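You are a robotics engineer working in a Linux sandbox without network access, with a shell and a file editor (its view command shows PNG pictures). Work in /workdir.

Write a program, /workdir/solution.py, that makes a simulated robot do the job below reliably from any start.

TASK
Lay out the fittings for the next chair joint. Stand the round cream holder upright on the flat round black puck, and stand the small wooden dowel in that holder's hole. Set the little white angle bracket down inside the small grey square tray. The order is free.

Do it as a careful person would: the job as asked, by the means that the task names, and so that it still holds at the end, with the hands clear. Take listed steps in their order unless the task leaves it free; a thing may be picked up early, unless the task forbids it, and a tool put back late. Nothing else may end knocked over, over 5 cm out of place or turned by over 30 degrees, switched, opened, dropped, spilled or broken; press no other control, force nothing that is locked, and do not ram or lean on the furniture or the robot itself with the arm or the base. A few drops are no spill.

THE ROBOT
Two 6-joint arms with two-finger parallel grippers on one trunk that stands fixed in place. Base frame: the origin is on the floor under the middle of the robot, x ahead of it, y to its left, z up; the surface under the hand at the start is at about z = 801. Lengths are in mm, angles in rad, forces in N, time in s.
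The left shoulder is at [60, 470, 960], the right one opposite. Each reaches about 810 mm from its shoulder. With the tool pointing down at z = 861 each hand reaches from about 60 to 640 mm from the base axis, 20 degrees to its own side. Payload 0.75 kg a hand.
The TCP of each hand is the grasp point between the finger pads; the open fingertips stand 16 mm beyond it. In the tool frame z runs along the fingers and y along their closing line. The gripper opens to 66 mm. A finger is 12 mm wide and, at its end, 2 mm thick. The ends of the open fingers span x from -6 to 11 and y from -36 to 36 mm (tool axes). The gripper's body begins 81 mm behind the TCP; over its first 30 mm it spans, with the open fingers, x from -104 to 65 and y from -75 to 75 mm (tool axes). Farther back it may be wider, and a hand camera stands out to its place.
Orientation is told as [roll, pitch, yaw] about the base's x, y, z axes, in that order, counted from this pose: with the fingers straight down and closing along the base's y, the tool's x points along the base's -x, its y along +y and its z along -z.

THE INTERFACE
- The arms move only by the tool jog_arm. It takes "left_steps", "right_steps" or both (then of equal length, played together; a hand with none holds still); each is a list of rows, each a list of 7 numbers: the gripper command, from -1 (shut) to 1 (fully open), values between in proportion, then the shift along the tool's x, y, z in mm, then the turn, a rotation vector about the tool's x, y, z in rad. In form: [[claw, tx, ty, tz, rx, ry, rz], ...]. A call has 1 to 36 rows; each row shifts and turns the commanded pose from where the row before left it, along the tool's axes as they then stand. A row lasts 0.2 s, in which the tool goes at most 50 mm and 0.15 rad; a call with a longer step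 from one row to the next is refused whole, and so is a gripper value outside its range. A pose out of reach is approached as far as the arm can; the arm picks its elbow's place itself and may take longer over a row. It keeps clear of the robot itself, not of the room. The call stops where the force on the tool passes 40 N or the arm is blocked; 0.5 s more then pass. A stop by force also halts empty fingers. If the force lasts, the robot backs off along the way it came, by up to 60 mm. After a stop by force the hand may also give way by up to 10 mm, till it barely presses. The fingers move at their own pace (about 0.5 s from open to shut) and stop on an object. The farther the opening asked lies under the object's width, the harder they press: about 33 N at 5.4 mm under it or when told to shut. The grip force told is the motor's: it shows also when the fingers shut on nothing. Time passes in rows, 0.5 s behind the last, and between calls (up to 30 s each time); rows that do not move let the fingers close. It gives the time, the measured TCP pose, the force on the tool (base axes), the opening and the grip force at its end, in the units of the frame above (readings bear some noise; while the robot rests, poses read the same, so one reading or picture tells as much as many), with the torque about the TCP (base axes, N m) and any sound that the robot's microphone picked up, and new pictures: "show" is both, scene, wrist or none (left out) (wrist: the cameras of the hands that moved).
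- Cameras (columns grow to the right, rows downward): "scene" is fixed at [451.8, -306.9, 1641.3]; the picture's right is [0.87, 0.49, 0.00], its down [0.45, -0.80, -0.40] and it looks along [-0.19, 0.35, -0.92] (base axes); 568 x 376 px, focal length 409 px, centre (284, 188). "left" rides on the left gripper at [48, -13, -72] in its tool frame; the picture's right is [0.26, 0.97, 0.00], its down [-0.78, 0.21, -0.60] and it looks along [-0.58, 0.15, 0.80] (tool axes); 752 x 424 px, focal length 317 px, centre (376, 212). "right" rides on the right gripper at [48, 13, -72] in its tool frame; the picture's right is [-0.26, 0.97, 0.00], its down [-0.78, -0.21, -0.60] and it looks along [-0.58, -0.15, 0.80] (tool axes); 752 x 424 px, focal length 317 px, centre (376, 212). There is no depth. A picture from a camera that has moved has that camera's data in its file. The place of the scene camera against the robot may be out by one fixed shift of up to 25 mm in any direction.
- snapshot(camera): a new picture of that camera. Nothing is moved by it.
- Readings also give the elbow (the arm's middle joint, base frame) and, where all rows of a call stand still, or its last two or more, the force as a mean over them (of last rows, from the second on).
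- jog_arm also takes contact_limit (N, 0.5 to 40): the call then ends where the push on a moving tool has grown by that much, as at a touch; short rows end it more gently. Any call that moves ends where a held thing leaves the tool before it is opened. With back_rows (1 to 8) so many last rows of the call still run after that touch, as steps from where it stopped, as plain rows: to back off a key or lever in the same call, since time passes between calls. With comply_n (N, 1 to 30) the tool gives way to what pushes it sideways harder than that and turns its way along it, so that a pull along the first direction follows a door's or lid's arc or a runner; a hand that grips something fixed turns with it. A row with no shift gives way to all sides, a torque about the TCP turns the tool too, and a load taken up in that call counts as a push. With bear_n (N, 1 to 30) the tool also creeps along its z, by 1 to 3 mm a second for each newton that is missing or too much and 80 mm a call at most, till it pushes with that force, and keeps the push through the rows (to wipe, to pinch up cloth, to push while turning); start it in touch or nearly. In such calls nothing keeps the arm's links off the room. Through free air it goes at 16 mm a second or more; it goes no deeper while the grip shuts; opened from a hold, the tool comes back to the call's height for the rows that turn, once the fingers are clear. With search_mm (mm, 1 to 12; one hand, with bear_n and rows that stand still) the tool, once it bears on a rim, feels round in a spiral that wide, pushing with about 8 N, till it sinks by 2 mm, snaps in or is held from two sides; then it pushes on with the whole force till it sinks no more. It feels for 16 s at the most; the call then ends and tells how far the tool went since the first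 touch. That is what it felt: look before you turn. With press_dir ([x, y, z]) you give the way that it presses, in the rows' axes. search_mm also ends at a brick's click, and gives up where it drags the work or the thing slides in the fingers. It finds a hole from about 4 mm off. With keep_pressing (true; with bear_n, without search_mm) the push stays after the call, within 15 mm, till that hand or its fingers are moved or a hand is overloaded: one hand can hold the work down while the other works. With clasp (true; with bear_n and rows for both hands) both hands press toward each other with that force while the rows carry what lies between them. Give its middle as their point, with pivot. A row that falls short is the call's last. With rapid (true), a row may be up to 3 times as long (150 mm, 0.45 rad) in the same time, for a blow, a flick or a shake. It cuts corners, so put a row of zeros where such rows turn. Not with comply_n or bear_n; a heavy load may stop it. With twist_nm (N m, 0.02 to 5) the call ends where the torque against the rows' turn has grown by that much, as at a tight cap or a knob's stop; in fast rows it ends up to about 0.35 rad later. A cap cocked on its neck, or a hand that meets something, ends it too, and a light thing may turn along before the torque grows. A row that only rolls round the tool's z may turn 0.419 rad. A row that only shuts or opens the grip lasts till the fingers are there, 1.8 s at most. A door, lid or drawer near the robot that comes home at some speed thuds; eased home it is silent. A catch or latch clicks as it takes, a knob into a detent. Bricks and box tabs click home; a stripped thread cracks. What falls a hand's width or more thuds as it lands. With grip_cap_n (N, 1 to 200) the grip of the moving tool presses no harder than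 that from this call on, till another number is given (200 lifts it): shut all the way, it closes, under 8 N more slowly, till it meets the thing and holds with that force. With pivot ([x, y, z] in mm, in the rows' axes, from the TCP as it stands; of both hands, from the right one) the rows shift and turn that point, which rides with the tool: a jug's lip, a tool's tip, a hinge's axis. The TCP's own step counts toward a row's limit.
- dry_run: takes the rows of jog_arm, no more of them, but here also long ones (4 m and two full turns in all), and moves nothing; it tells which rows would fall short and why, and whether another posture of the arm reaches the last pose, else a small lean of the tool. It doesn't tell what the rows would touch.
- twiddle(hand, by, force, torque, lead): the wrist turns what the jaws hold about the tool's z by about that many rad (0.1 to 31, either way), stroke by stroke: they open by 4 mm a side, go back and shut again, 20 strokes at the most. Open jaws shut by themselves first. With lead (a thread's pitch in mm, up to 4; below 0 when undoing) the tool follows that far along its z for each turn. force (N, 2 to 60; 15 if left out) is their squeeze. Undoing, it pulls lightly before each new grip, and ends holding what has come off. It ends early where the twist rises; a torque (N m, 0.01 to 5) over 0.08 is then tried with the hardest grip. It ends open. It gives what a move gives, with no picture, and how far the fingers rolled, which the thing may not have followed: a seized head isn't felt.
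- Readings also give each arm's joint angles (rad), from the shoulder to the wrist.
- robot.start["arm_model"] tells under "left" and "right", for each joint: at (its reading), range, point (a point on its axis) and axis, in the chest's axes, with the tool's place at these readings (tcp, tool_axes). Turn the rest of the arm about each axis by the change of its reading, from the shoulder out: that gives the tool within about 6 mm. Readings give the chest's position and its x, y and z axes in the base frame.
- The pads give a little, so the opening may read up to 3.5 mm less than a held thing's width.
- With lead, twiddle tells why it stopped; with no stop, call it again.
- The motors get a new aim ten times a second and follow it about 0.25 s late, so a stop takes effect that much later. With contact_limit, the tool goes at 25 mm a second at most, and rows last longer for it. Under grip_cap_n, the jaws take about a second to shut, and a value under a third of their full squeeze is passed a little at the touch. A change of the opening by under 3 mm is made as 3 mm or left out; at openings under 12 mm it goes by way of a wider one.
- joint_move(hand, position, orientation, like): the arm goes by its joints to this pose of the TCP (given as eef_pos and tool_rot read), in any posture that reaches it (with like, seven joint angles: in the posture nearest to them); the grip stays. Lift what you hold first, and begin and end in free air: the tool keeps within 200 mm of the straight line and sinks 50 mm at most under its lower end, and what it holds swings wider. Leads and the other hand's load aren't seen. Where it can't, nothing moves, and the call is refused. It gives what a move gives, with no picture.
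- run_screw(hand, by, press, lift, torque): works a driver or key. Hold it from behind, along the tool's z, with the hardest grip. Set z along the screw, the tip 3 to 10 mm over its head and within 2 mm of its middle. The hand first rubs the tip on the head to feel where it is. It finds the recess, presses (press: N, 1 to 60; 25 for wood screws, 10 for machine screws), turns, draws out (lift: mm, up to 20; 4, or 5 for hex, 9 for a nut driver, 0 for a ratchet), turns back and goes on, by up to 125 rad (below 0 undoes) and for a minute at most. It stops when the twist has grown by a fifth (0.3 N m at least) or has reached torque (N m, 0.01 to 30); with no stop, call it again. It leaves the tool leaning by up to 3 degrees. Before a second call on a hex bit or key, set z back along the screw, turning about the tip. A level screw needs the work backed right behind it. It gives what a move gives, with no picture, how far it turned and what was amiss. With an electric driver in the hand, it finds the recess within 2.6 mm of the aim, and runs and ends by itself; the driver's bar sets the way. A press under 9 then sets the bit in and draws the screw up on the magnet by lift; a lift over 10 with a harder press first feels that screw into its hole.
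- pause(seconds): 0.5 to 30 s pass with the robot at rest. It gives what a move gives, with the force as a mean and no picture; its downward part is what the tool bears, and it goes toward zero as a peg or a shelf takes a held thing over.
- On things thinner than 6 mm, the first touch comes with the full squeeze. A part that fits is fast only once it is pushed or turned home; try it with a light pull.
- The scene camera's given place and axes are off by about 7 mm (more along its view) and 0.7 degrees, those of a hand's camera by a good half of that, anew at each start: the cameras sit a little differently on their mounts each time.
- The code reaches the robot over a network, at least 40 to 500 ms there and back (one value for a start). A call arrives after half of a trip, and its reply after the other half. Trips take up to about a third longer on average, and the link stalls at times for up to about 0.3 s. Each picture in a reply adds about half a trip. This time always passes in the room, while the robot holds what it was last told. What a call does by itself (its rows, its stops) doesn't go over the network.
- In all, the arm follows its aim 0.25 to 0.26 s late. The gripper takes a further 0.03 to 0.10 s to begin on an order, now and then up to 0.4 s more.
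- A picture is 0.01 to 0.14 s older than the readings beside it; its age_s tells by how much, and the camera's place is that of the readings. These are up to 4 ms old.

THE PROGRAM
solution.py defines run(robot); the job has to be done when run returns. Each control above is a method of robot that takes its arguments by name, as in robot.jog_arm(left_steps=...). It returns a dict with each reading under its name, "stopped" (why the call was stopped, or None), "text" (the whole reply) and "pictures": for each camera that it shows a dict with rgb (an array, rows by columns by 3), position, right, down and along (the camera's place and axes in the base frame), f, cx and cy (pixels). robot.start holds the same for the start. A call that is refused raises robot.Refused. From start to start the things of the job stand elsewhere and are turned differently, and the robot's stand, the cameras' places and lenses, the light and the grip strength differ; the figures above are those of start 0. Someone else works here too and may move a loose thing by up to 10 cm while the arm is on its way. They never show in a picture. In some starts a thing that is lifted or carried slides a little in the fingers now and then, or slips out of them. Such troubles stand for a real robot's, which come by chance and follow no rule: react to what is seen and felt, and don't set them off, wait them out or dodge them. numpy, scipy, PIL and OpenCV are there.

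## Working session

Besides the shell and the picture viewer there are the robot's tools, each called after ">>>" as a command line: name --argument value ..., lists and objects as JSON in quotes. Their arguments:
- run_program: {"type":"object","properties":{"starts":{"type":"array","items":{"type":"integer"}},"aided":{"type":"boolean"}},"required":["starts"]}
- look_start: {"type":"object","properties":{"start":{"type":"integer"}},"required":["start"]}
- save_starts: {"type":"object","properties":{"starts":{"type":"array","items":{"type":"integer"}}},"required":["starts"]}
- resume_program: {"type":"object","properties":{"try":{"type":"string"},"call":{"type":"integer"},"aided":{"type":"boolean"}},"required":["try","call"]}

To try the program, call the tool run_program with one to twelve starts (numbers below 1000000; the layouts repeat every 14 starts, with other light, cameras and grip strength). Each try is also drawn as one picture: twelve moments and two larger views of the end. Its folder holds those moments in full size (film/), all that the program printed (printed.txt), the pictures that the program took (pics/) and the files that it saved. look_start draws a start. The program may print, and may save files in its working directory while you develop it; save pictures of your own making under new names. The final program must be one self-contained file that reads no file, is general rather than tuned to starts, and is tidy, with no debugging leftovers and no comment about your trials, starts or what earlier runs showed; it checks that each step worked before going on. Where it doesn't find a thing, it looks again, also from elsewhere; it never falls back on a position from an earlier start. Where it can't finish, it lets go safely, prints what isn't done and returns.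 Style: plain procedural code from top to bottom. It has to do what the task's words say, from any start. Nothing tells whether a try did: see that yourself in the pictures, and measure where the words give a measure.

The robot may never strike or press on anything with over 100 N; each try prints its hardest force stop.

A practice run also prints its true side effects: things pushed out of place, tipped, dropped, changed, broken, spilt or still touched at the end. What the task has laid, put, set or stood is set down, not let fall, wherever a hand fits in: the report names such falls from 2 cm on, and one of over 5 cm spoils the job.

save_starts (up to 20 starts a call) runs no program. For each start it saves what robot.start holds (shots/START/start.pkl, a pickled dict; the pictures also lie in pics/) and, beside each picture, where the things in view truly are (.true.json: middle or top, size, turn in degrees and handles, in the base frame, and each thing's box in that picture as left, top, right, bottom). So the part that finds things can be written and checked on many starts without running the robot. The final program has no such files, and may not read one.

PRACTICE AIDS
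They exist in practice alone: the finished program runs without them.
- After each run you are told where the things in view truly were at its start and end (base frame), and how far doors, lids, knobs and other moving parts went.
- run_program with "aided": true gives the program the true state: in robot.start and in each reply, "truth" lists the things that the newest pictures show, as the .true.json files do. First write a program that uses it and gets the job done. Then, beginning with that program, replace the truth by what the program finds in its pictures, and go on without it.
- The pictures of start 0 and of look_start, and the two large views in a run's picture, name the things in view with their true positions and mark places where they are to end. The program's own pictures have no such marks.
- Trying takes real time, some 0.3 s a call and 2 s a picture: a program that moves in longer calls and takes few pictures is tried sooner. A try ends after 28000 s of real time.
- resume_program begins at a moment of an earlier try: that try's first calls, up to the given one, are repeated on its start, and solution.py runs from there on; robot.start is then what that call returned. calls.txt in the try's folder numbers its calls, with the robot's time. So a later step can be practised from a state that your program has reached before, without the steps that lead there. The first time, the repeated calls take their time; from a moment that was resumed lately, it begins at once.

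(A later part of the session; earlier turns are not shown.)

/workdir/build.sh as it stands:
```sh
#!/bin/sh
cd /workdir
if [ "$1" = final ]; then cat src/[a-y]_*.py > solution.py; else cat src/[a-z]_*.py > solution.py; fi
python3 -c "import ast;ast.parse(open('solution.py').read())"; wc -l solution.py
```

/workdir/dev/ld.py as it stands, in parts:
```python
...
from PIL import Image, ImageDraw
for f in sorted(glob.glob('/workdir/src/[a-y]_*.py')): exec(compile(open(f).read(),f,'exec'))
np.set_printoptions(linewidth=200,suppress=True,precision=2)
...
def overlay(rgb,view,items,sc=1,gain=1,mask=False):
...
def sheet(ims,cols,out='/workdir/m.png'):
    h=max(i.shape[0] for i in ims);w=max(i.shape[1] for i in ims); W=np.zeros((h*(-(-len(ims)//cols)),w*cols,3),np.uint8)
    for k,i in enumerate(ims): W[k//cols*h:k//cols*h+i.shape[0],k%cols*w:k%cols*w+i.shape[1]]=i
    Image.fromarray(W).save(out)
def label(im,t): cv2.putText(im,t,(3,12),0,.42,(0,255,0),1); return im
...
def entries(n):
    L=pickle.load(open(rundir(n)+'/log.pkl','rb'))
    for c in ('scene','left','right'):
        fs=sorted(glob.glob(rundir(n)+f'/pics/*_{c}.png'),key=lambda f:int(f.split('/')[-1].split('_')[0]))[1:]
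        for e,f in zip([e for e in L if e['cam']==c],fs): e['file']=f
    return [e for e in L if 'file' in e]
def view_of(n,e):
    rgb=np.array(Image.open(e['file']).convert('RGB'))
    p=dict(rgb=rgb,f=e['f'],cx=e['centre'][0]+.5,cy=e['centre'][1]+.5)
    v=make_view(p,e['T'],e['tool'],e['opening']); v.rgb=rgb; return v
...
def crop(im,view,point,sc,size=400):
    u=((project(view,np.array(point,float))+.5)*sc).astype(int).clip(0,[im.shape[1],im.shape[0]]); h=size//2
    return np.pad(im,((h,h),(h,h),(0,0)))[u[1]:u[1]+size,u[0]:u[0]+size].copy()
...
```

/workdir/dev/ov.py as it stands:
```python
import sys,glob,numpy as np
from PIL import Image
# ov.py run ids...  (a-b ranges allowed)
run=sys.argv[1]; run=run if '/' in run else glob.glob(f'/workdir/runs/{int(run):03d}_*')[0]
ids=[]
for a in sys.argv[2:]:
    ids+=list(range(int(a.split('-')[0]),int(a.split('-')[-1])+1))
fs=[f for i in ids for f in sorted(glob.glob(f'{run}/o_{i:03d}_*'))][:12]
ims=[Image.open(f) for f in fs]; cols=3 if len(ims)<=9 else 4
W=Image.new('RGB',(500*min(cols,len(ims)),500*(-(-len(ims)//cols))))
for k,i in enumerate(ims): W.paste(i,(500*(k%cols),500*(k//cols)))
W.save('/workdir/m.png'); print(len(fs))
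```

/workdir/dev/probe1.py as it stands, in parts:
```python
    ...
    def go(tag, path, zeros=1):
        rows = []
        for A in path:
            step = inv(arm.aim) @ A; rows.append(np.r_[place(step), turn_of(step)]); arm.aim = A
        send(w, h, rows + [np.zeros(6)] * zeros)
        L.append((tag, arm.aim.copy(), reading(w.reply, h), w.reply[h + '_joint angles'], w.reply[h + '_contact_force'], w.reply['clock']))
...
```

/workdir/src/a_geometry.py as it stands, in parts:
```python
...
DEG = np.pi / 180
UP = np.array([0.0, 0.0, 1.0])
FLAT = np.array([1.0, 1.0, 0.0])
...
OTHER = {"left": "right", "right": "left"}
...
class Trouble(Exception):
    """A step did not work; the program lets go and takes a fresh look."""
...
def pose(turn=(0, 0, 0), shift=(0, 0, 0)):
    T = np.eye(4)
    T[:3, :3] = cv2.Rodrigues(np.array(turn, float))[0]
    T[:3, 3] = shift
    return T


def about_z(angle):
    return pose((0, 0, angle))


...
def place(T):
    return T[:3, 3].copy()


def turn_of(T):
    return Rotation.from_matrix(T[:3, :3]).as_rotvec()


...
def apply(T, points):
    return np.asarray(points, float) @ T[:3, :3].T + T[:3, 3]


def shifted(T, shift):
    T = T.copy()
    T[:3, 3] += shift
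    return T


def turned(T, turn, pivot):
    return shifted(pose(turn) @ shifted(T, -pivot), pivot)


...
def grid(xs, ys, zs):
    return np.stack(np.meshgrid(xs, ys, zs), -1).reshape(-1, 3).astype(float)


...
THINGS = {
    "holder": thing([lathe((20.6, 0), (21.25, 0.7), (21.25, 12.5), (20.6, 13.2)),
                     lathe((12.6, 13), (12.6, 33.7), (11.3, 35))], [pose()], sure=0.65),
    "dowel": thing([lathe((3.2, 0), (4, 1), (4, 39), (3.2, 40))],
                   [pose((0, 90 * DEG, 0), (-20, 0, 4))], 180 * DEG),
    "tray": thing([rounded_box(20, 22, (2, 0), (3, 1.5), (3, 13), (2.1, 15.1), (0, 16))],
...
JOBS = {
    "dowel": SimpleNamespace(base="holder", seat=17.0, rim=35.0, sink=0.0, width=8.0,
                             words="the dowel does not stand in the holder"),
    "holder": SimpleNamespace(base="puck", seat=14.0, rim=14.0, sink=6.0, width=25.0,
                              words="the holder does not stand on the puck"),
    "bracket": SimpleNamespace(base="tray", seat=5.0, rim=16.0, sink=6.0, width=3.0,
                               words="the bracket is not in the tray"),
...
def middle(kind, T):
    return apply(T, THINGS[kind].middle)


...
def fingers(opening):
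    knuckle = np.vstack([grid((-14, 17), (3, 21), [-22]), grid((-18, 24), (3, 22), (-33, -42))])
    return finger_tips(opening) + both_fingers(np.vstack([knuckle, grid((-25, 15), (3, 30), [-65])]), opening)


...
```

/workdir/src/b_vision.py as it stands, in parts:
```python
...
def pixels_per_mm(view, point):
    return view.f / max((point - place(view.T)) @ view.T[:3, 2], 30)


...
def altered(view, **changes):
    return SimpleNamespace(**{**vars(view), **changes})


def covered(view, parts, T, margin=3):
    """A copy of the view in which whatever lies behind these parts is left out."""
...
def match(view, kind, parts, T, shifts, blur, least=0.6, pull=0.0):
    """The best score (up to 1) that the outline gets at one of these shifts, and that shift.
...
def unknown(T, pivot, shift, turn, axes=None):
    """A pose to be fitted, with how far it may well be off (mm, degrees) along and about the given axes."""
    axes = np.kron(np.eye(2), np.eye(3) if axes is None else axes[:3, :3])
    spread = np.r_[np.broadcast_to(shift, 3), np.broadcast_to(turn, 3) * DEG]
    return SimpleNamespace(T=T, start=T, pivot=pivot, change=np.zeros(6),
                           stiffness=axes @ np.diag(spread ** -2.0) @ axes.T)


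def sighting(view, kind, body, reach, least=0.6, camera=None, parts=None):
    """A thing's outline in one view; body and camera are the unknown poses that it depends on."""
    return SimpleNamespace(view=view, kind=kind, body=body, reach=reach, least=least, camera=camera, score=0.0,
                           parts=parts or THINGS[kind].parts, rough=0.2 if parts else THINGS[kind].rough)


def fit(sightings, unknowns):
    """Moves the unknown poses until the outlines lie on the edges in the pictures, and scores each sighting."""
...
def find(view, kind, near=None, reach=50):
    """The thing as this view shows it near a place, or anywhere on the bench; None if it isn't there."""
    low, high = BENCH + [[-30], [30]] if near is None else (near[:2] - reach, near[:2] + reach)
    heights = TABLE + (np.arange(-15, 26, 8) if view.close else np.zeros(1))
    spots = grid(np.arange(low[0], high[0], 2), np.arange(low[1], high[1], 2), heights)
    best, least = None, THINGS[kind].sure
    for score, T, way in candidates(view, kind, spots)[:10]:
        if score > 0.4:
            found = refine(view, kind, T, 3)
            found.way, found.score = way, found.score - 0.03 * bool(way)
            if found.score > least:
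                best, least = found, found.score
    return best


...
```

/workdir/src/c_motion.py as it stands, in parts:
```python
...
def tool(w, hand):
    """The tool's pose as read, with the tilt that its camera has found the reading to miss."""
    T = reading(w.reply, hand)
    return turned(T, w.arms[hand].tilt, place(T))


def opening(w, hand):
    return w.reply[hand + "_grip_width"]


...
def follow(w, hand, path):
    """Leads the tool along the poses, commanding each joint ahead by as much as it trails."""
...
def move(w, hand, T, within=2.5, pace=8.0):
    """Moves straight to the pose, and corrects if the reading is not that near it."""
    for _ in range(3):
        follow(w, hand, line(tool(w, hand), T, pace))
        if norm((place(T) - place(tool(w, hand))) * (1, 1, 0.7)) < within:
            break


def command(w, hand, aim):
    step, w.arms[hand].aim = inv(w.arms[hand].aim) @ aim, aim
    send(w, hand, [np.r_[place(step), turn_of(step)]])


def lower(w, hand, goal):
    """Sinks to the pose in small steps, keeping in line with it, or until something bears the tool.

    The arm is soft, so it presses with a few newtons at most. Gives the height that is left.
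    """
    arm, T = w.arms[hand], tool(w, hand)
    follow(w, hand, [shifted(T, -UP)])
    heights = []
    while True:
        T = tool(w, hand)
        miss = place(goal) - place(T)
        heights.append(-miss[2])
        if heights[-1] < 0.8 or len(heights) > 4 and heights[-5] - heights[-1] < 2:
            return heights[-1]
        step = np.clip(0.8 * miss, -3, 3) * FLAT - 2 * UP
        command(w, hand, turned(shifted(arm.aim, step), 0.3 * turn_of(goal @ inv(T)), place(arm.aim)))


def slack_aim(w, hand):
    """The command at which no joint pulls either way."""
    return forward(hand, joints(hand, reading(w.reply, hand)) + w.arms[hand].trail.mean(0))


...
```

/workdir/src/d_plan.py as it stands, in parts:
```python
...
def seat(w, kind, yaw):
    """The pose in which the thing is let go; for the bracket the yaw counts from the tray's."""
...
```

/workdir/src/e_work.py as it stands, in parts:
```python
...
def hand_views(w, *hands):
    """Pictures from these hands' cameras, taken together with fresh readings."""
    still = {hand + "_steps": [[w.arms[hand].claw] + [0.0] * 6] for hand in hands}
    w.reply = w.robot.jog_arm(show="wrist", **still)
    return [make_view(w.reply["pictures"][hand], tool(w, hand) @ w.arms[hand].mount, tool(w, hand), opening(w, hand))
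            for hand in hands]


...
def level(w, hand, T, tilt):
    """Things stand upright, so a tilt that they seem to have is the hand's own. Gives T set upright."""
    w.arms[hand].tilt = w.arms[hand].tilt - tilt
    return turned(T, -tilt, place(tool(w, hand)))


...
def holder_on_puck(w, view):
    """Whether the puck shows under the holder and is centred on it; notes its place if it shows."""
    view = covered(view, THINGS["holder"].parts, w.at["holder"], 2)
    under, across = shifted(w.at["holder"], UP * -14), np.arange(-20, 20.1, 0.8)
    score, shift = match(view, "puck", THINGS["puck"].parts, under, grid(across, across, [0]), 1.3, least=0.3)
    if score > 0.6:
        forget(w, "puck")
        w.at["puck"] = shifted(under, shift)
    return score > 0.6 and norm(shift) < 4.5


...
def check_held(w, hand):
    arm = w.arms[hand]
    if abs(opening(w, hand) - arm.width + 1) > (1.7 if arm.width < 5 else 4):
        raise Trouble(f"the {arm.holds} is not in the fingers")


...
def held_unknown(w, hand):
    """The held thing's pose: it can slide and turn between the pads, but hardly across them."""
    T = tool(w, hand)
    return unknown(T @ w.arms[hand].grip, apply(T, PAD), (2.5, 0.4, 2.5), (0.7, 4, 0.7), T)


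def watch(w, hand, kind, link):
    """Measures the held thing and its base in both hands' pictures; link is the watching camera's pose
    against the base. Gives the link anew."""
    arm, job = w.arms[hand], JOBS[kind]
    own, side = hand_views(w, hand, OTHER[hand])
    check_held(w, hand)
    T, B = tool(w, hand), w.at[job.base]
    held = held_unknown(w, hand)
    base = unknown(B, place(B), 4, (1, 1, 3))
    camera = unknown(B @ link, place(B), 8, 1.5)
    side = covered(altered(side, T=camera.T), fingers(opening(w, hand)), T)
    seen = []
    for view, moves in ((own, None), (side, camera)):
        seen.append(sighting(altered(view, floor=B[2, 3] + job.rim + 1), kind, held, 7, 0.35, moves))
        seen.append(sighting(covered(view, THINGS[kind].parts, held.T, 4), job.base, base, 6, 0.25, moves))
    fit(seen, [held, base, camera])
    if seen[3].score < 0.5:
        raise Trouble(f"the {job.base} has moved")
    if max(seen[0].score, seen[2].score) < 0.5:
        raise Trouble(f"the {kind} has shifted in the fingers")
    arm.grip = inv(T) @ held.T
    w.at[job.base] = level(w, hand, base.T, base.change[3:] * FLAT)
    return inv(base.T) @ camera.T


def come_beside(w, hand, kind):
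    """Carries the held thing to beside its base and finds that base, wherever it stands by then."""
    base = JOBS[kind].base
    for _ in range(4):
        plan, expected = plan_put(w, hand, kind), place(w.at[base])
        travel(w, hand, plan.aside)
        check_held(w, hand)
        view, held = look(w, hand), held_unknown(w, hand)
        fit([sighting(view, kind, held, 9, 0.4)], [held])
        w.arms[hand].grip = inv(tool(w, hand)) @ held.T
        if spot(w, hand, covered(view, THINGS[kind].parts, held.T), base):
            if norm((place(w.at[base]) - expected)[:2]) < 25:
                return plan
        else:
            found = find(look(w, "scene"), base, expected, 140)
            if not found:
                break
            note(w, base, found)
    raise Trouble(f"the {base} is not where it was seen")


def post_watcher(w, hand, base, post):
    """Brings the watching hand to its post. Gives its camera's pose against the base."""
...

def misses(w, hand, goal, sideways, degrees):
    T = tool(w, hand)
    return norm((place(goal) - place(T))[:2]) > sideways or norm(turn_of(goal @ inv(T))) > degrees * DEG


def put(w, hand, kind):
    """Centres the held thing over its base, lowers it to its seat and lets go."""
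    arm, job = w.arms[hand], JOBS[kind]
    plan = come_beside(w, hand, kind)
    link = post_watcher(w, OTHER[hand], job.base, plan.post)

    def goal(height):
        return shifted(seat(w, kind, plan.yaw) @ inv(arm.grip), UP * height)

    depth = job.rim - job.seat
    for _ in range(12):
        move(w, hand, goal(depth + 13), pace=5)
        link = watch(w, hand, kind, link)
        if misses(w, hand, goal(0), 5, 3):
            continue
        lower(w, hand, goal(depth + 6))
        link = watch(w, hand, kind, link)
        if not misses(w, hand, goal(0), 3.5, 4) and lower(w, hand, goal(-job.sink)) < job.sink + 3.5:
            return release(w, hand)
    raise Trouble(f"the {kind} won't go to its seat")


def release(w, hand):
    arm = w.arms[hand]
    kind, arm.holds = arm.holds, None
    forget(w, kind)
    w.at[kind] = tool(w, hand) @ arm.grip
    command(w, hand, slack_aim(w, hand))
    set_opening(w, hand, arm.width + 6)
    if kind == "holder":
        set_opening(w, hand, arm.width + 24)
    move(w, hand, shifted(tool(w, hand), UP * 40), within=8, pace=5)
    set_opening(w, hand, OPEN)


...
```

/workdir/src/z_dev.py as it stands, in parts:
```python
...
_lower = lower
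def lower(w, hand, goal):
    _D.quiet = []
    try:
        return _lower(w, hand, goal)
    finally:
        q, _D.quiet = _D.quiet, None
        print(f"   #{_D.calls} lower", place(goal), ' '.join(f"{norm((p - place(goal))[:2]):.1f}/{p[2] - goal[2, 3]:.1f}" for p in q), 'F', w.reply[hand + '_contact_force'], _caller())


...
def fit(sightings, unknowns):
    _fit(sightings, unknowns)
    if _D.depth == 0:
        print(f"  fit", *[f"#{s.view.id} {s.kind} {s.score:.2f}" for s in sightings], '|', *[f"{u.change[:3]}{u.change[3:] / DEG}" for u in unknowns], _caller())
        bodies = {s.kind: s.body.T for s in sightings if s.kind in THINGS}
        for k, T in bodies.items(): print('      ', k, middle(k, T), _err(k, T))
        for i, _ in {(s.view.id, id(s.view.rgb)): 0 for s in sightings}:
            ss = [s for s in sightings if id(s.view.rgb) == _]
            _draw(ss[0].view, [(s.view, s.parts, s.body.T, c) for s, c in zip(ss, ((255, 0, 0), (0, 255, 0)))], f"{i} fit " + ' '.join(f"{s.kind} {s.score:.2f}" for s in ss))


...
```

View /workdir/m.png

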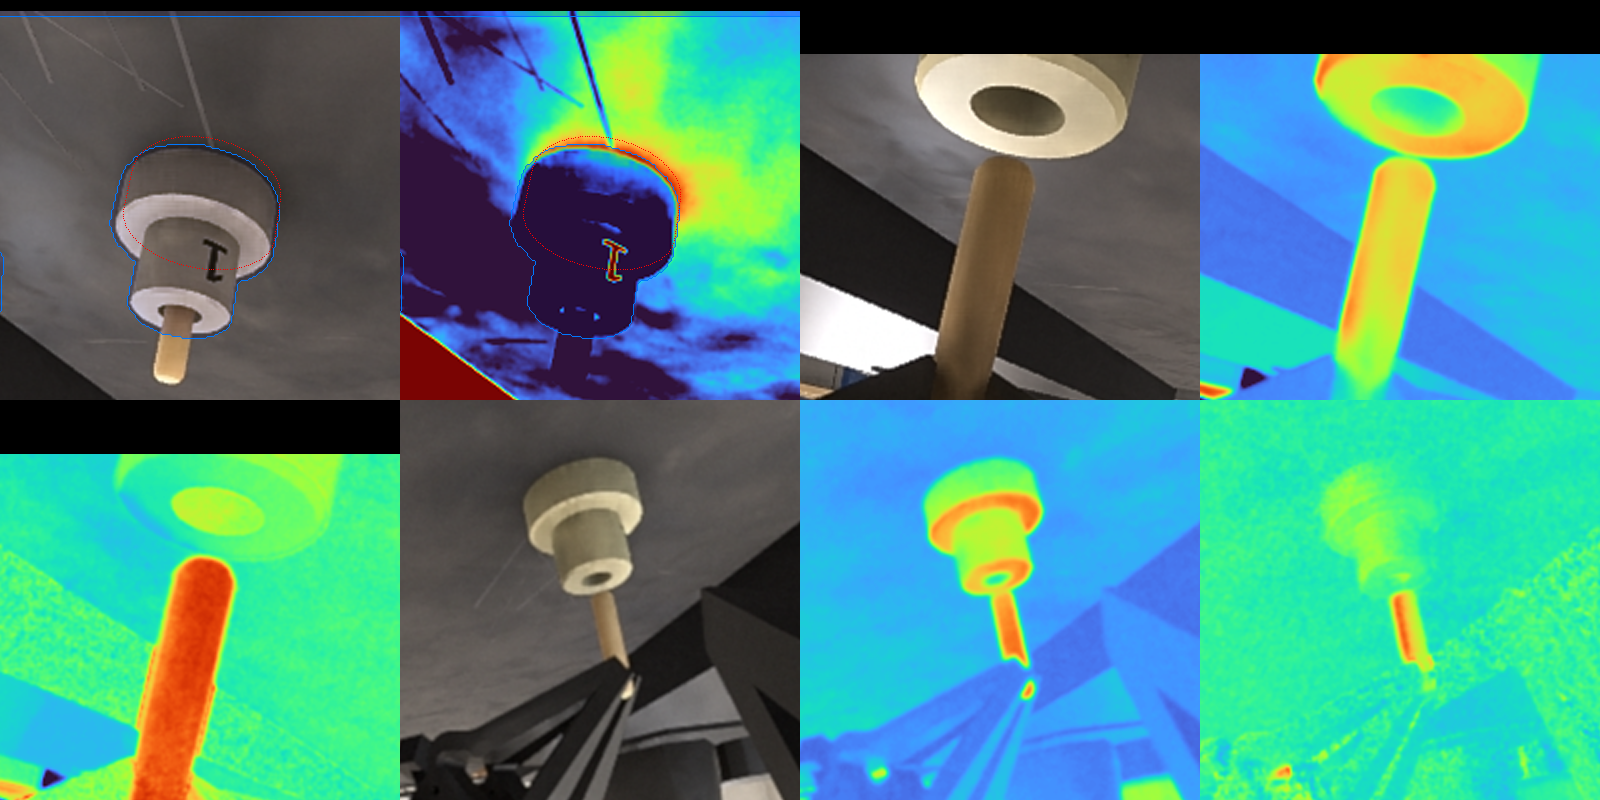

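```bash
cd /workdir; cat > dev/ed.py <<'EOF'
def sub(f,a,b):
    s=open(f).read(); assert s.count(a)==1,(f,a,s.count(a)); open(f,'w').write(s.replace(a,b))
def cut(f,a,b,new):
    s=open(f).read(); i=s.index(a); j=s.index(b,i) if b else len(s); open(f,'w').write(s[:i]+new+s[j:])
a,b,c,d,e,z=('/workdir/src/'+n for n in 'a_geometry.py b_vision.py c_motion.py d_plan.py e_work.py z_dev.py'.split())
EOF
cd dev; python3 - <<'EOF'
from ed import *
cut(c,'def lower(','def slack_aim','''def lower(w, hand, goal, play=2.0):
    """Sinks to the pose in small steps, or until something bears the tool. Gives the height that is left.

    It waits a little whenever it is out of line by more than the play. The arm is soft, so that it
    presses with a few newtons at most.
    """
    arm = w.arms[hand]
    follow(w, hand, [shifted(tool(w, hand), -UP)])
    heights, forces, waited = [], [], 0
    while True:
        T = tool(w, hand)
        miss = place(goal) - place(T)
        forces.append(w.reply[hand + "_contact_force"][2])
        if not waited:
            heights.append(-miss[2])
        stalled = len(heights) > 4 and heights[-5] - heights[-1] < 2
        if miss[2] > -0.8 or stalled or forces[-1] > max(np.percentile(forces, 60), 5) + 5:
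            return -miss[2]
        waited = waited + 1 if norm(miss[:2]) > play and waited < 4 else 0
        step = np.clip(0.8 * miss, -3, 3) * FLAT - UP * (0 if waited else 2)
        command(w, hand, turned(shifted(arm.aim, step), 0.3 * turn_of(goal @ inv(T)), place(arm.aim)))


''')
cut(e,"def watch(","def come_beside",'''def watch(w, hand, kind, link):
    """Measures the held thing and its base in both hands' pictures; link is the watching camera's pose
    against the base. Gives the link anew."""
    arm, job = w.arms[hand], JOBS[kind]
    own, side = hand_views(w, hand, OTHER[hand])
    check_held(w, hand)
    T, B = tool(w, hand), w.at[job.base]
    held = held_unknown(w, hand)
    base = unknown(B, place(B), 4, (1, 1, 3))
    camera = unknown(B @ link, place(B), 8, 1.5)
    for reach in (7, 1.5):
        seen = []
        for view, moves in ((own, None), (covered(altered(side, T=camera.T), fingers(opening(w, hand)), T), camera)):
            seen.append(sighting(covered(view, THINGS[job.base].parts * job.alike, base.T), kind, held, reach, 0.35, moves))
            seen.append(sighting(covered(view, THINGS[kind].parts, held.T, 4), job.base, base, reach, 0.25, moves))
        fit(seen, [held, base, camera])
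    if seen[3].score < 0.5:
        raise Trouble(f"the {job.base} has moved")
    if max(seen[0].score, seen[2].score) < 0.5:
        raise Trouble(f"the {kind} has shifted in the fingers")
    arm.grip = inv(T) @ held.T
    w.at[job.base] = level(w, hand, base.T, base.change[3:] * FLAT)
    return inv(base.T) @ camera.T


''')
cut(e,"def misses(","def release",'''def put(w, hand, kind):
    """Centres the held thing over its base, lowers it to its seat and lets go."""
    arm, job = w.arms[hand], JOBS[kind]
    plan = come_beside(w, hand, kind)
    link = post_watcher(w, OTHER[hand], job.base, plan.post)
    misses = 0
    for _ in range(16):
        hover = shifted(seat(w, kind, plan.yaw) @ inv(arm.grip), UP * (job.rim - job.seat + 13))
        move(w, hand, hover, pace=5)
        link = watch(w, hand, kind, link)
        T, goal = tool(w, hand), seat(w, kind, plan.yaw) @ inv(arm.grip)
        if norm((place(goal) - place(T))[:2]) < 4 and norm(turn_of(goal @ inv(T))) < 3 * DEG:
            # If it keeps landing on the rim, the aim is shifted a little, each time another way.
            aside = apply(about_z(2.4 * misses), (0.8 * (misses > 2), 0, -job.sink))
            if lower(w, hand, shifted(goal, aside), job.play) < job.sink + 3.5:
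                return release(w, hand)
            misses += 1
    raise Trouble(f"the {kind} won't go to its seat")


''')
sub(a,"sink=0.0,","sink=0.0, play=0.7, alike=True,")
sub(a,"rim=14.0, sink=6.0,","rim=14.0, sink=6.0, play=1.5, alike=False,")
sub(a,"rim=16.0, sink=6.0,","rim=16.0, sink=6.0, play=1.5, alike=False,")
cut(e,'''    view = covered(view, THINGS["holder"].parts, w.at["holder"], 2)''',"    if score > 0.6:",'''    view = covered(view, THINGS["holder"].parts, w.at["holder"], 2)
    view.maps = {"puck": 0.45 * view.maps["puck"]}
    under, across = shifted(w.at["holder"], UP * -14), np.arange(-20, 20.1, 0.8)
    score, shift = match(view, "puck", THINGS["puck"].parts, under, grid(across, across, [0]), 1.0, least=0.3)
    print("   under", score, shift)
''')
sub(z,"def lower(w, hand, goal):","def lower(w, hand, goal, *a):"); sub(z,"return _lower(w, hand, goal)","return _lower(w, hand, goal, *a)")
sub(z,"""        for i, _ in {(s.view.id, id(s.view.rgb)): 0 for s in sightings}:""","""        for i, _ in {(s.view.id, id(s.view.rgb)): 0 for s in sightings if s.reach != 7}:""")
sub(b,"np.arange(-15, 26, 8)","np.arange(-24, 25, 8)")
EOF
../build.sh
```

```text
1233 solution.py
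```

>>> run_program --starts '[0,1]' --aided true

```text
start 0: the program ran to its end; ended at 464 s after 264 calls; force stops 0; side effects: none; picture: runs/013_start0/film.png
truly, at the start (base frame, mm): dowel holder 1 middle [322.0, 64.0, 819.0], turned -50.0 degrees; locating puck middle [520.0, -93.0, 808.0], turned -9.0 degrees; wooden dowel middle [380.0, 150.0, 805.0], turned -90.0 degrees; hole of dowel holder 1 top [322.0, 64.0, 815.0], turned -50.0 degrees; seat bracket middle [362.0, -256.0, 812.0], turned -108.0 degrees; bracket nest top [441.0, -238.0, 806.0], turned -15.0 degrees; bracket tray middle [441.0, -238.0, 809.0], turned -15.0 degrees
truly, at the end (base frame, mm): dowel holder 1 middle [523.0, -93.0, 833.0], turned -75.0 degrees; locating puck middle [519.0, -93.0, 808.0], turned -11.0 degrees; wooden dowel middle [523.0, -92.0, 849.0], turned -67.0 degrees; hole of dowel holder 1 top [523.0, -93.0, 829.0], turned -75.0 degrees; seat bracket middle [441.0, -239.0, 817.0], turned -105.0 degrees; bracket nest top [440.0, -238.0, 806.0], turned -15.0 degrees; short stop block middle [535.0, 638.0, 980.0], turned -110.0 degrees; bracket tray middle [440.0, -238.0, 809.0], turned -15.0 degrees; taped riser block middle [552.0, 562.0, 881.0], turned -90.0 degrees; long spacer block middle [520.0, -536.0, 825.0], turned -90.0 degrees
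-0.2 -8.9] w 65.9  move<travel<park
   #249 t=417 l  3 p [450.  -40.2 961. ] F [ 7.3 -7.5 -6.4] w 65.9  move<travel<park
   #250 t=424 l 31 p [ 250.7  422.4 1085.5] F [ 8.  -1.5  4.6] w 65.9  travel<park<survey
   #251 t=426 l  2 p [ 253.8  421.9 1081.4] F [ -7.7   3.7 -10. ] w 65.9  move<travel<park
   #252 t=429 r 12 p [ 449.9 -230.7  966.4] F [-0.4 -0.4 -9.1] w 65.9  move<travel<park
   #253 t=434 r 20 p [ 251.8 -424.3 1085.6] F [9.3 3.8 4.3] w 65.9  travel<park<survey
   #254 t=435 r  2 p [ 253.3 -423.3 1085. ] F [-6.4 -3.6 -8.3] w 65.9  move<travel<park
  find #255 scene holder 0.0s 0.97 way 0 [525.2 -87.2 818.5] tilt [-0. -0. -0.] true [523. -93. 833.] err [  2.2   5.8 -14.5] survey<next_job
  find #255 scene dowel 0.1s NONE survey<next_job
  find #255 scene tray 0.1s 1.00 way 0 [ 440.8 -234.3  809. ] tilt [ 0. -0. -0.] true [ 440. -238.  809.] err [ 0.8  3.7 -0. ] survey<next_job
  find #255 scene bracket 0.5s 0.98 way 0 [ 441.8 -234.7  812. ] tilt [-0.  0. -0.] true [ 441. -239.  817.] err [ 0.8  4.3 -5. ] survey<next_job
  find #255 scene puck 0.2s 0.60 way 0 [ 521.6 -105.4  808. ] tilt [ 0.  0. -0.] true [519. -93. 808.] err [  2.6 -12.4   0. ] survey<next_job
> inspect holder
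   #256 t=442 r 26 p [440.2 -76.4 968.4] F [-6.8 -9.8  0.5] w 65.9  travel<inspect<next_job
   #257 t=445 r 12 p [440.4 -76.7 883.5] F [1.3 2.9 5.3] w 65.9  move<travel<inspect
  find #258 right holder 0.0s 0.70 way 0 [534.8 -86.8 844.1] tilt [-3.8 -3.2  0. ] true [523. -93. 833.] err [11.8  6.2 11.1] spot<inspect<next_job
> dowel_in_holder
< dowel_in_holder = True
> holder_on_puck
   under 0.83932084 [-3.2 -0.8  0. ]
< holder_on_puck = True
> inspect tray
   #259 t=452 r 21 p [ 419.9 -246.6  909.1] F [13.6 10.  -3.5] w 65.9  travel<inspect<next_job
   #260 t=453 r  2 p [ 422.6 -245.6  911.2] F [-1.9  0.4 -5.1] w 65.9  move<travel<inspect
  find #261 right tray 0.4s 0.99 way 0 [ 443.6 -252.1  809.4] tilt [-4.   0.6  0. ] true [ 440. -238.  809.] err [  3.6 -14.1   0.4] spot<inspect<next_job
> bracket_in_tray
  find #261 right bracket 1.2s 0.96 way 0 [ 448.1 -244.6  811. ] tilt [-2.7 -0.3 -0. ] true [ 441. -239.  817.] err [ 7.1 -5.6 -6. ] bracket_in_tray<next_job
< bracket_in_tray = True
< next_job = None
   #262 t=458 r  8 p [ 422.5 -246.1  965.4] F [ 1.1 -0.2 -9. ] w 65.9  move<travel<park
   #263 t=462 r 18 p [ 254.2 -421.8 1086.8] F [8.3 2.3 2.8] w 65.9  travel<park
   #264 t=463 r  2 p [ 254.7 -421.6 1086. ] F [-2.5 -2.3 -1.5] w 65.9  move<travel<park
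calls 264 cpu 16

start 1: the program ran to its end; ended at 903 s after 425 calls; force stops 0; side effects: none; picture: runs/013_start1/film.png
truly, at the start (base frame, mm): dowel holder 1 middle [400.0, 77.0, 819.0], turned -159.0 degrees; locating puck middle [584.0, 7.0, 808.0], turned 131.0 degrees; wooden dowel middle [380.0, 150.0, 805.0], turned -90.0 degrees; hole of dowel holder 1 top [400.0, 77.0, 815.0], turned -159.0 degrees; seat bracket middle [235.0, -171.0, 812.0], turned -83.0 degrees; bracket nest top [396.0, -74.0, 806.0], turned 20.0 degrees; bracket tray middle [396.0, -74.0, 809.0], turned 20.0 degrees
truly, at the end (base frame, mm): dowel holder 1 middle [585.0, 7.0, 833.0], turned -88.0 degrees; locating puck middle [584.0, 7.0, 808.0], turned 129.0 degrees; wooden dowel middle [585.0, 7.0, 849.0], turned 84.0 degrees; hole of dowel holder 1 top [585.0, 7.0, 829.0], turned -88.0 degrees; seat bracket middle [248.0, -224.0, 812.0], turned -103.0 degrees; bracket nest top [396.0, -74.0, 806.0], turned 20.0 degrees; taped riser block middle [552.0, 562.0, 881.0], turned -90.0 degrees; long spacer block middle [520.0, -536.0, 825.0], turned -90.0 degrees
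4  828.6] F [-2.3 -4.4  0.2] w 1.9  set_opening<pick
   #392 t=821 r  7 p [ 249.4 -212.2  851.4] F [ -1.6  -1.3 -11.7] w 1.9  move<pick
< pick = right
> put right bracket
> come_beside right bracket
   #393 t=823 r  4 p [ 249.6 -212.1  867.6] F [ -0.8  -0.9 -10.9] w 1.9  move<travel<come_beside
   #394 t=831 r 34 p [ 421.6 -115.4  869. ] F [-14.  -14.9  -1. ] w 1.9  travel<come_beside<put
   #395 t=832 r  2 p [ 421.3 -116.   868.1] F [10.8 12.3 -2.4] w 1.9  move<travel<come_beside
  fit #396 bracket 1.00 | [0.3 0.2 1.1][0.1 0.4 0.5] come_beside<put
       bracket [ 416.4 -107.7  850.9] true [ 416. -114.  850.] err [0.4 6.3 0.9]
  find #396 right tray 0.4s 0.91 way 0 [400.7 -62.7 801.3] tilt [-0.9 -1.2  0. ] true [396. -74. 809.] err [ 4.7 11.3 -7.7] spot<come_beside<put
> post_watcher left tray
   #397 t=841 l 28 p [392.7  88.  969.1] F [-11.2   9.7   0.6] w 66.0  travel<post_watcher<put
   #398 t=844 l 12 p [394.   87.5 885.4] F [ 3.4 -2.1  5.4] w 66.0  move<travel<post_watcher
  find #399 left tray 0.5s NONE post_watcher<put
Trying again: the left hand can't see the tray.
   #400 t=849 l 12 p [392.5  88.4 965.6] F [-1.3 -0.8 -9.3] w 66.0  move<travel<park
   #401 t=856 l 28 p [ 254.3  423.4 1085.8] F [ 9.5 -2.3  4.9] w 66.0  travel<park<let_go
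   #402 t=857 l  2 p [ 255.2  423.2 1084.4] F [-8.2  3.5 -9.2] w 66.0  move<travel<park
   #403 t=865 r 35 p [ 248.3 -211.6  858.8] F [12.1 11.6 -4.8] w 1.9  travel<let_go
   #404 t=867 r  3 p [ 248.  -212.   849.4] F [1.9 3.2 6.7] w 1.9  move<travel<let_go
   #417 lower [ 249.3 -213.4  822.6] 1.2/26.0 1.3/24.9 1.1/23.3 0.6/20.6 0.4/18.6 0.8/16.5 0.8/14.1 0.8/11.7 0.2/9.6 0.4/8.6 0.4/6.8 0.6/5.8 0.9/5.7 F [4.5, 2.8, 20.5] let_go
> release right
   #418 t=883 r  1 p [ 249.6 -212.3  828.4] F [5.3 5.2 0.7] w 1.9  command<release<let_go
   #419 t=884 r  1 p [ 249.9 -212.2  828.5] F [ 6.2  6.5 -0.8] w 9.7  set_opening<release<let_go
   #420 t=887 r  9 p [ 248.5 -212.   866.8] F [ -0.6  -0.3 -11.1] w 9.7  move<release<let_go
   #421 t=888 r  1 p [ 250.  -211.9  868.8] F [ 3.3  3.6 -8.9] w 65.8  set_opening<release<let_go
   #422 t=892 r 14 p [ 249.6 -213.3  966.8] F [ -1.1   1.6 -10.2] w 65.8  move<travel<park
   #423 t=900 r 36 p [ 253.7 -420.3 1081.4] F [10.6  4.4  5. ] w 65.8  travel<park
   #424 t=902 r  3 p [ 251.8 -423.5 1081.9] F [11.3  3.7  5.4] w 65.8  travel<park
   #425 t=903 r  2 p [ 253.1 -421.4 1082.1] F [ -9.   -3.3 -10.3] w 65.8  move<travel<park
Not done: the bracket is not in the tray.
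calls 425 cpu 31
```

```bash
cd /workdir; cat > dev/show.sh <<'EOF'
#!/bin/sh
grep -v "^   #[0-9]* t=.*[0-9]  [a-z_<]*$" /workdir/runs/$1*/printed.txt | grep -v "^> \(dowel_in\|holder_on\|bracket_in\|release\|next_job\|come_b\|post_w\|inspect\)\|scene .*survey\|^< pick" | cut -c1-${2:-210}
EOF
chmod +x dev/show.sh; dev/show.sh 013_start0; python3 dev/ov.py runs/013_start1 $(grep -o "find #[0-9]* left tray" runs/013_start1/printed.txt | head -2 | tr -dc '0-9\n') 396
```

```text
  fit #0 fingers 0.99 | [ 3.1  2.  -9.2][-0.1 -0.   0.1] find_mount
  fit #0 fingers 0.97 | [ 0.6 -3.9  0.2][ 0.2  0.2 -0.4] find_mount
  find #8 left holder 0.1s 0.91 way 0 [322.9  65.9 817.8] tilt [-0.6  0.6  0. ] true [322.  64. 819.] err [ 0.9  1.9 -1.2] spot<inspect<next_job
< dowel_in_holder = False
   under 0.31829408 [ -9.6 -12.8   0. ]
< holder_on_puck = False
< next_job = dowel
> pick dowel
  find #11 left dowel 0.2s 1.00 way 0 [379.8 146.  808.1] tilt [-0.1  0.8  0. ] true [380. 150. 805.] err [-0.2 -4.   3.1] spot<approach<pick
  fit #15 dowel 1.00 | [-1.   0.1 -0.6][-0.  -0.1 -0.1] refine<pick
       dowel [380.1 146.2 807.8] true [380. 150. 805.] err [ 0.1 -3.8  2.8]
  fit #19 dowel 1.00 | [-1.   0.2 -0.6][ 0.  -0.3 -0. ] refine<pick
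       dowel [379.  146.4 807.2] true [380. 150. 805.] err [-1.  -3.6  2.2]
   #28 lower [358.8 146.4 811.6] 0.6/22.2 1.0/20.2 0.1/17.9 0.2/15.9 0.7/15.3 1.1/11.5 1.7/7.8 1.9/5.5 1.4/5.5 F [-13.5, 17.5, 14.1] pick
> put left dowel
  fit #36 dowel 0.97 | [-0.   0.1 -0.4][-0.8  0.9  0. ] come_beside<put
       dowel [350.6 176.8 856.3] true [352. 176. 859.] err [-1.4  0.8 -2.7]
  find #36 left holder 0.1s 0.88 way 0 [321.1  66.2 814. ] tilt [0.4 0.3 0. ] true [322.  64. 819.] err [-0.9  2.2 -5. ] spot<come_beside<put
  find #39 right holder 0.1s 0.88 way 0 [313.5  39.6 798.9] tilt [-3.2 -0.5  0. ] true [322.  64. 819.] err [ -8.5 -24.4 -20.1] post_watcher<put
  fit #41 dowel 0.98 #41 holder 0.67 #41 dowel 0.94 #41 holder 0.86 | [0.9 1.2 0.6][ 1.  -0.4 -0. ] [ 0.3 -0.7  1.8][ 0.1 -0.   0.1] [ 0.5 -2.1  0.8][ 0.4  0.3 -0. ] watch<put
       dowel [322.9  65.9 864.5] true [323.  65. 867.] err [-0.1  0.9 -2.5]
       holder [321.8  65.1 816.4] true [322.  64. 819.] err [-0.2  1.1 -2.6]
  fit #41 dowel 0.98 #41 holder 0.67 #41 dowel 0.94 #41 holder 0.87 | [0.8 1.2 0.6][ 0.9 -0.3 -0. ] [ 0.2 -0.8  1.7][0.2 0.  0.1] [ 0.2 -1.9  0.5][ 0.3  0.4 -0.1] watch<put
       dowel [322.8  65.8 864.5] true [323.  65. 867.] err [-0.2  0.8 -2.5]
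       holder [321.7  65.  816.3] true [322.  64. 819.] err [-0.3  1.  -2.7]
   #64 lower [327.8  71.3 855.9] 1.5/28.0 1.4/27.6 1.2/27.0 1.2/26.8 0.5/26.8 1.0/25.3 1.0/25.2 0.8/25.2 0.3/25.2 0.1/24.5 0.9/20.0 0.8/20.0 0.8/20.0 0.4/19.8 0.7/19.9 2.1/19.0 1.4/18.3 0.9/18.1 0.6/18.0 0.4/17
  fit #67 dowel 0.98 #67 holder 0.51 #67 dowel 0.95 #67 holder 0.86 | [0.3 0.3 0.3][ 0.6 -0.5  0. ] [-0.3  1.   0.6][0.1 0.2 0.2] [ 0.5 -0.8 -1.1][0.3 0.5 0. ] watch<put
       dowel [321.6  65.2 866.9] true [322.  63. 869.] err [-0.4  2.2 -2.1]
       holder [321.5  65.8 816.9] true [321.  64. 819.] err [ 0.5  1.8 -2.1]
  fit #67 dowel 0.98 #67 holder 0.51 #67 dowel 0.95 #67 holder 0.86 | [0.3 0.3 0.3][ 0.5 -0.4  0. ] [-0.3  1.   0.5][ 0.1  0.2 -0.2] [ 0.5 -1.  -1.1][0.2 0.5 0.1] watch<put
       dowel [321.5  65.2 866.9] true [322.  63. 869.] err [-0.5  2.2 -2.1]
       holder [321.5  65.8 816.8] true [321.  64. 819.] err [ 0.5  1.8 -2.2]
   #109 lower [327.6  71.9 856.1] 2.9/31.1 3.3/30.7 2.1/29.6 1.5/26.8 1.7/26.8 1.5/26.8 1.3/26.9 0.9/28.2 1.1/28.2 1.4/28.3 1.4/28.2 0.6/27.2 0.9/25.1 1.1/24.8 1.1/24.7 0.8/24.7 1.2/24.0 0.5/21.9 0.5/21.7 1.0/2
  find #124 left holder 0.1s 0.89 way 0 [323.2  67.  817.8] tilt [-0.7  0.7  0. ] true [322.  64. 819.] err [ 1.2  3.  -1.2] spot<inspect<next_job
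< dowel_in_holder = True
   under 0.30162063 [ -6.4 -13.6   0. ]
< holder_on_puck = False
< next_job = holder
> pick holder
  find #131 right holder 0.1s 0.88 way 0 [315.2  49.3 808.6] tilt [-2.6 -2.1 -0. ] true [322.  64. 819.] err [ -6.8 -14.7 -10.4] spot<approach<pick
  fit #134 holder 0.87 | [0.9 3.1 0. ][ 0.2 -0.3 -2.6] refine<pick
       holder [313.   56.1 811.6] true [322.  64. 819.] err [-9.  -7.9 -7.4]
  fit #137 holder 0.91 | [3.5 2.3 0.5][ 0.1 -0.8 -1.2] refine<pick
       holder [316.1  58.2 812. ] true [322.  64. 819.] err [-5.9 -5.8 -7. ]
   #149 lower [315.7  55.8 830.1] 8.9/10.4 5.0/9.7 2.0/10.0 1.8/8.9 1.6/7.5 2.8/7.6 2.0/7.2 0.9/5.8 1.0/5.4 2.0/4.1 0.8/1.0 1.0/-1.6 F [-2.6, -6.3, 4.3] pick
> put right holder
  fit #158 holder 0.91 | [0.6 2.2 1.8][ 0.6 -0.2 -0. ] come_beside<put
       holder [ 557.3 -126.7  855.3] true [ 565. -128.  864.] err [-7.7  1.3 -8.7]
  find #158 right puck 0.1s 0.69 way 0 [513.1 -92.2 786.6] tilt [-0.4  2.4  0. ] true [520. -93. 808.] err [ -6.9   0.8 -21.4] spot<come_beside<put
  find #161 left puck 0.1s 0.98 way 0 [522.8 -97.9 808.8] tilt [ 0.2  1.1 -0. ] true [520. -93. 808.] err [ 2.8 -4.9  0.8] post_watcher<put
  fit #165 holder 0.89 #165 puck 0.97 #165 holder 0.86 #165 puck 0.91 | [ 0.6  0.7 -0.8][ 0.4 -0.4 -0.1] [-0.1 -0.6 14.7][ 0.3 -0.1 -0.9] [ 4.9 -1.6  8.6][ 0.2 -0.4  0.1] watch<put
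       holder [518.7 -88.8 826.2] true [525. -90. 834.] err [-6.3  1.2 -7.8]
       puck [516.5 -92.2 799.8] true [520. -93. 809.] err [-3.5  0.8 -9.2]
  fit #165 holder 0.88 #165 puck 0.97 #165 holder 0.94 #165 puck 0.99 | [ 0.6  0.8 -0.9][ 0.5 -0.4 -0.1] [-0.1 -0.5 14.7][ 0.1 -0.1 -0.8] [ 4.5 -1.4  8.6][ 0.4 -0.2  0. ] watch<put
       holder [518.7 -88.7 826.1] true [525. -90. 834.] err [-6.3  1.3 -7.9]
       puck [516.4 -92.1 799.8] true [520. -93. 809.] err [-3.6  0.9 -9.2]
   #181 lower [514.2 -97.  835.7] 4.6/7.1 4.6/6.9 3.3/7.2 1.9/7.3 1.2/7.4 1.6/7.0 2.5/7.6 2.4/7.6 1.9/7.6 1.4/7.5 2.1/7.4 2.0/7.1 1.7/7.0 0.9/7.3 0.6/7.1 0.6/7.1 F [9.1, 5.1, 11.8] put
  find #197 right holder 0.0s 0.74 way 0 [534.  -86.5 844.6] tilt [-4.  -2.5  0. ] true [523. -93. 833.] err [11.   6.5 11.6] spot<inspect<next_job
< dowel_in_holder = True
   under 0.86354846 [-3.2 -0.8  0. ]
< holder_on_puck = True
  find #200 right tray 0.4s 0.99 way 0 [ 444.4 -251.7  809.3] tilt [-3.7  0.6  0. ] true [ 441. -238.  809.] err [  3.4 -13.7   0.3] spot<inspect<next_job
  find #200 right bracket 1.2s NONE bracket_in_tray<next_job
< bracket_in_tray = False
< next_job = bracket
> pick bracket
  find #203 right bracket 0.5s 0.98 way 0 [ 378.  -268.4  809.8] tilt [-5.   1.1 -0. ] true [ 362. -256.  812.] err [ 16.  -12.4  -2.2] spot<approach<pick
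  fit #206 bracket 0.99 | [-5.1 -1.   1.8][-0.1 -0.7  0.2] refine<pick
       bracket [ 374.9 -260.4  810.5] true [ 362. -256.  812.] err [12.9 -4.4 -1.5]
  fit #209 bracket 0.99 | [-4.3  0.4  2.2][ 0.1 -0.8  0.2] refine<pick
       bracket [ 369.8 -259.9  812.4] true [ 362. -256.  812.] err [ 7.8 -3.9  0.4]
   #215 lower [ 373.4 -251.1  830.9] 0.8/10.2 0.8/8.9 0.8/6.8 0.7/4.8 1.1/2.7 0.8/0.5 F [0.4, 1.2, 5.8] pick
> put right bracket
  fit #223 bracket 0.99 | [ 1.3 -0.3  1. ][-0.1 -0.5  0.1] come_beside<put
       bracket [ 439.3 -305.7  850.8] true [ 436. -302.  851.] err [ 3.3 -3.7 -0.2]
  find #223 right tray 0.3s 0.90 way 0 [ 444.3 -242.2  796.9] tilt [-2.1  1.9  0. ] true [ 441. -238.  809.] err [  3.3  -4.2 -12.1] spot<come_beside<put
  find #226 left tray 0.3s 0.82 way 0 [ 442.2 -258.2  801.6] tilt [0.7 0.3 0. ] true [ 441. -238.  809.] err [  1.2 -20.2  -7.4] post_watcher<put
  fit #228 bracket 0.99 #228 tray 0.99 #228 bracket 0.51 #228 tray 0.69 | [ 0.9 -0.5 -0.9][ 0.2  0.8 -0.3] [-0.1 -3.2 11.8][-1.4 -0.2 -1.7] [ 4.9 -0.6 10.6][-5.3 -0.2  4. ] watch<put
       bracket [ 448.1 -239.3  831.9] true [ 442. -235.  833.] err [ 6.1 -4.3 -1.1]
       tray [ 446.5 -242.6  810.9] true [ 441. -238.  809.] err [ 5.5 -4.6  1.9]
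  fit #228 bracket 0.99 #228 tray 0.99 #228 bracket 0.33 #228 tray 0.71 | [ 0.5 -0.4 -0.7][ 0.  -0.2 -0.1] [ 0.1 -3.3 11.6][-0.9 -0.6 -1.5] [ 2.7 -1.8 10. ][-3.3  0.6  2.3] watch<put
       bracket [ 447.9 -239.1  832.1] true [ 442. -235.  833.] err [ 5.9 -4.1 -0.9]
       tray [ 446.6 -242.8  810.7] true [ 441. -238.  809.] err [ 5.6 -4.8  1.7]
   #243 lower [ 447.8 -232.5  830.7] 3.1/17.8 0.8/15.4 0.5/15.2 0.3/14.7 0.4/11.1 1.3/7.6 1.7/5.2 1.4/5.2 2.1/4.8 2.1/4.5 1.7/4.3 1.1/4.3 1.0/4.2 0.9/4.2 0.6/3.9 F [-0.7, -4.3, 9.4] put
  find #258 right holder 0.0s 0.70 way 0 [534.8 -86.8 844.1] tilt [-3.8 -3.2  0. ] true [523. -93. 833.] err [11.8  6.2 11.1] spot<inspect<next_job
< dowel_in_holder = True
   under 0.83932084 [-3.2 -0.8  0. ]
< holder_on_puck = True
  find #261 right tray 0.4s 0.99 way 0 [ 443.6 -252.1  809.4] tilt [-4.   0.6  0. ] true [ 440. -238.  809.] err [  3.6 -14.1   0.4] spot<inspect<next_job
  find #261 right bracket 1.2s 0.96 way 0 [ 448.1 -244.6  811. ] tilt [-2.7 -0.3 -0. ] true [ 441. -239.  817.] err [ 7.1 -5.6 -6. ] bracket_in_tray<next_job
< bracket_in_tray = True
< next_job = None
calls 264 cpu 16
4
```

View /workdir/m.png

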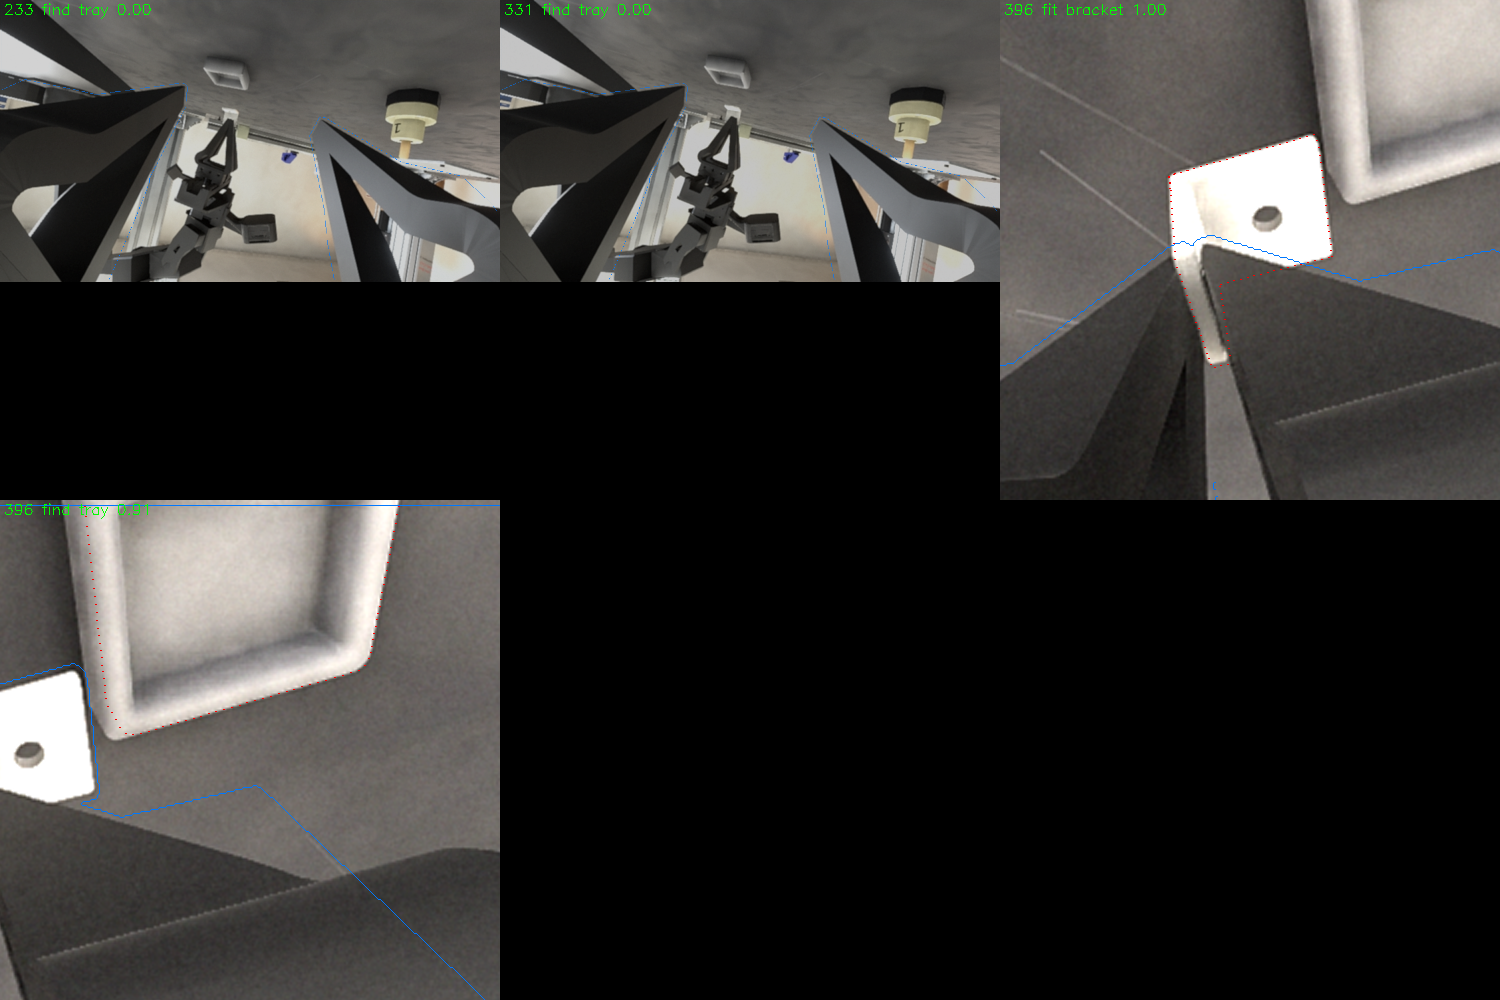

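```bash
cd /workdir/dev; cat > d2.py <<'EOF'
from ld import *
ims=[]
for n in ('013_start0','013_start1'):
    for e in entries(n):
        if e['cam']=='scene': continue
        for k in sys.argv[1:]:
            who=e['who']; holds=[a['holds'] for a in e['arms'].values()]
            if k in e['truth'] and (('watch' in who or 'come_b' in who or 'post' in who) and [h for h in holds if h and JOBS[h].base==k] or 'inspect' in who and norm((place(e['at'].get(k,pose()))-apply(e['T'],(0,-40,190)))[:2])<80):
                v=view_of(n,e); c=np.array(e['truth'][k]['centre']); sc=np.clip(4.2/pixels_per_mm(v,c),1,4)
                ims.append(label(crop(overlay(v.rgb,v,[],sc=sc,gain=1.3),v,middle(k,e['at'][k]),sc,400),f"{n} {e['call']} {e['cam']} {who[:12]}"))
print(len(ims)); sheet(ims[:20],5)
EOF
python3 d2.py tray puck
```

```text
27
```

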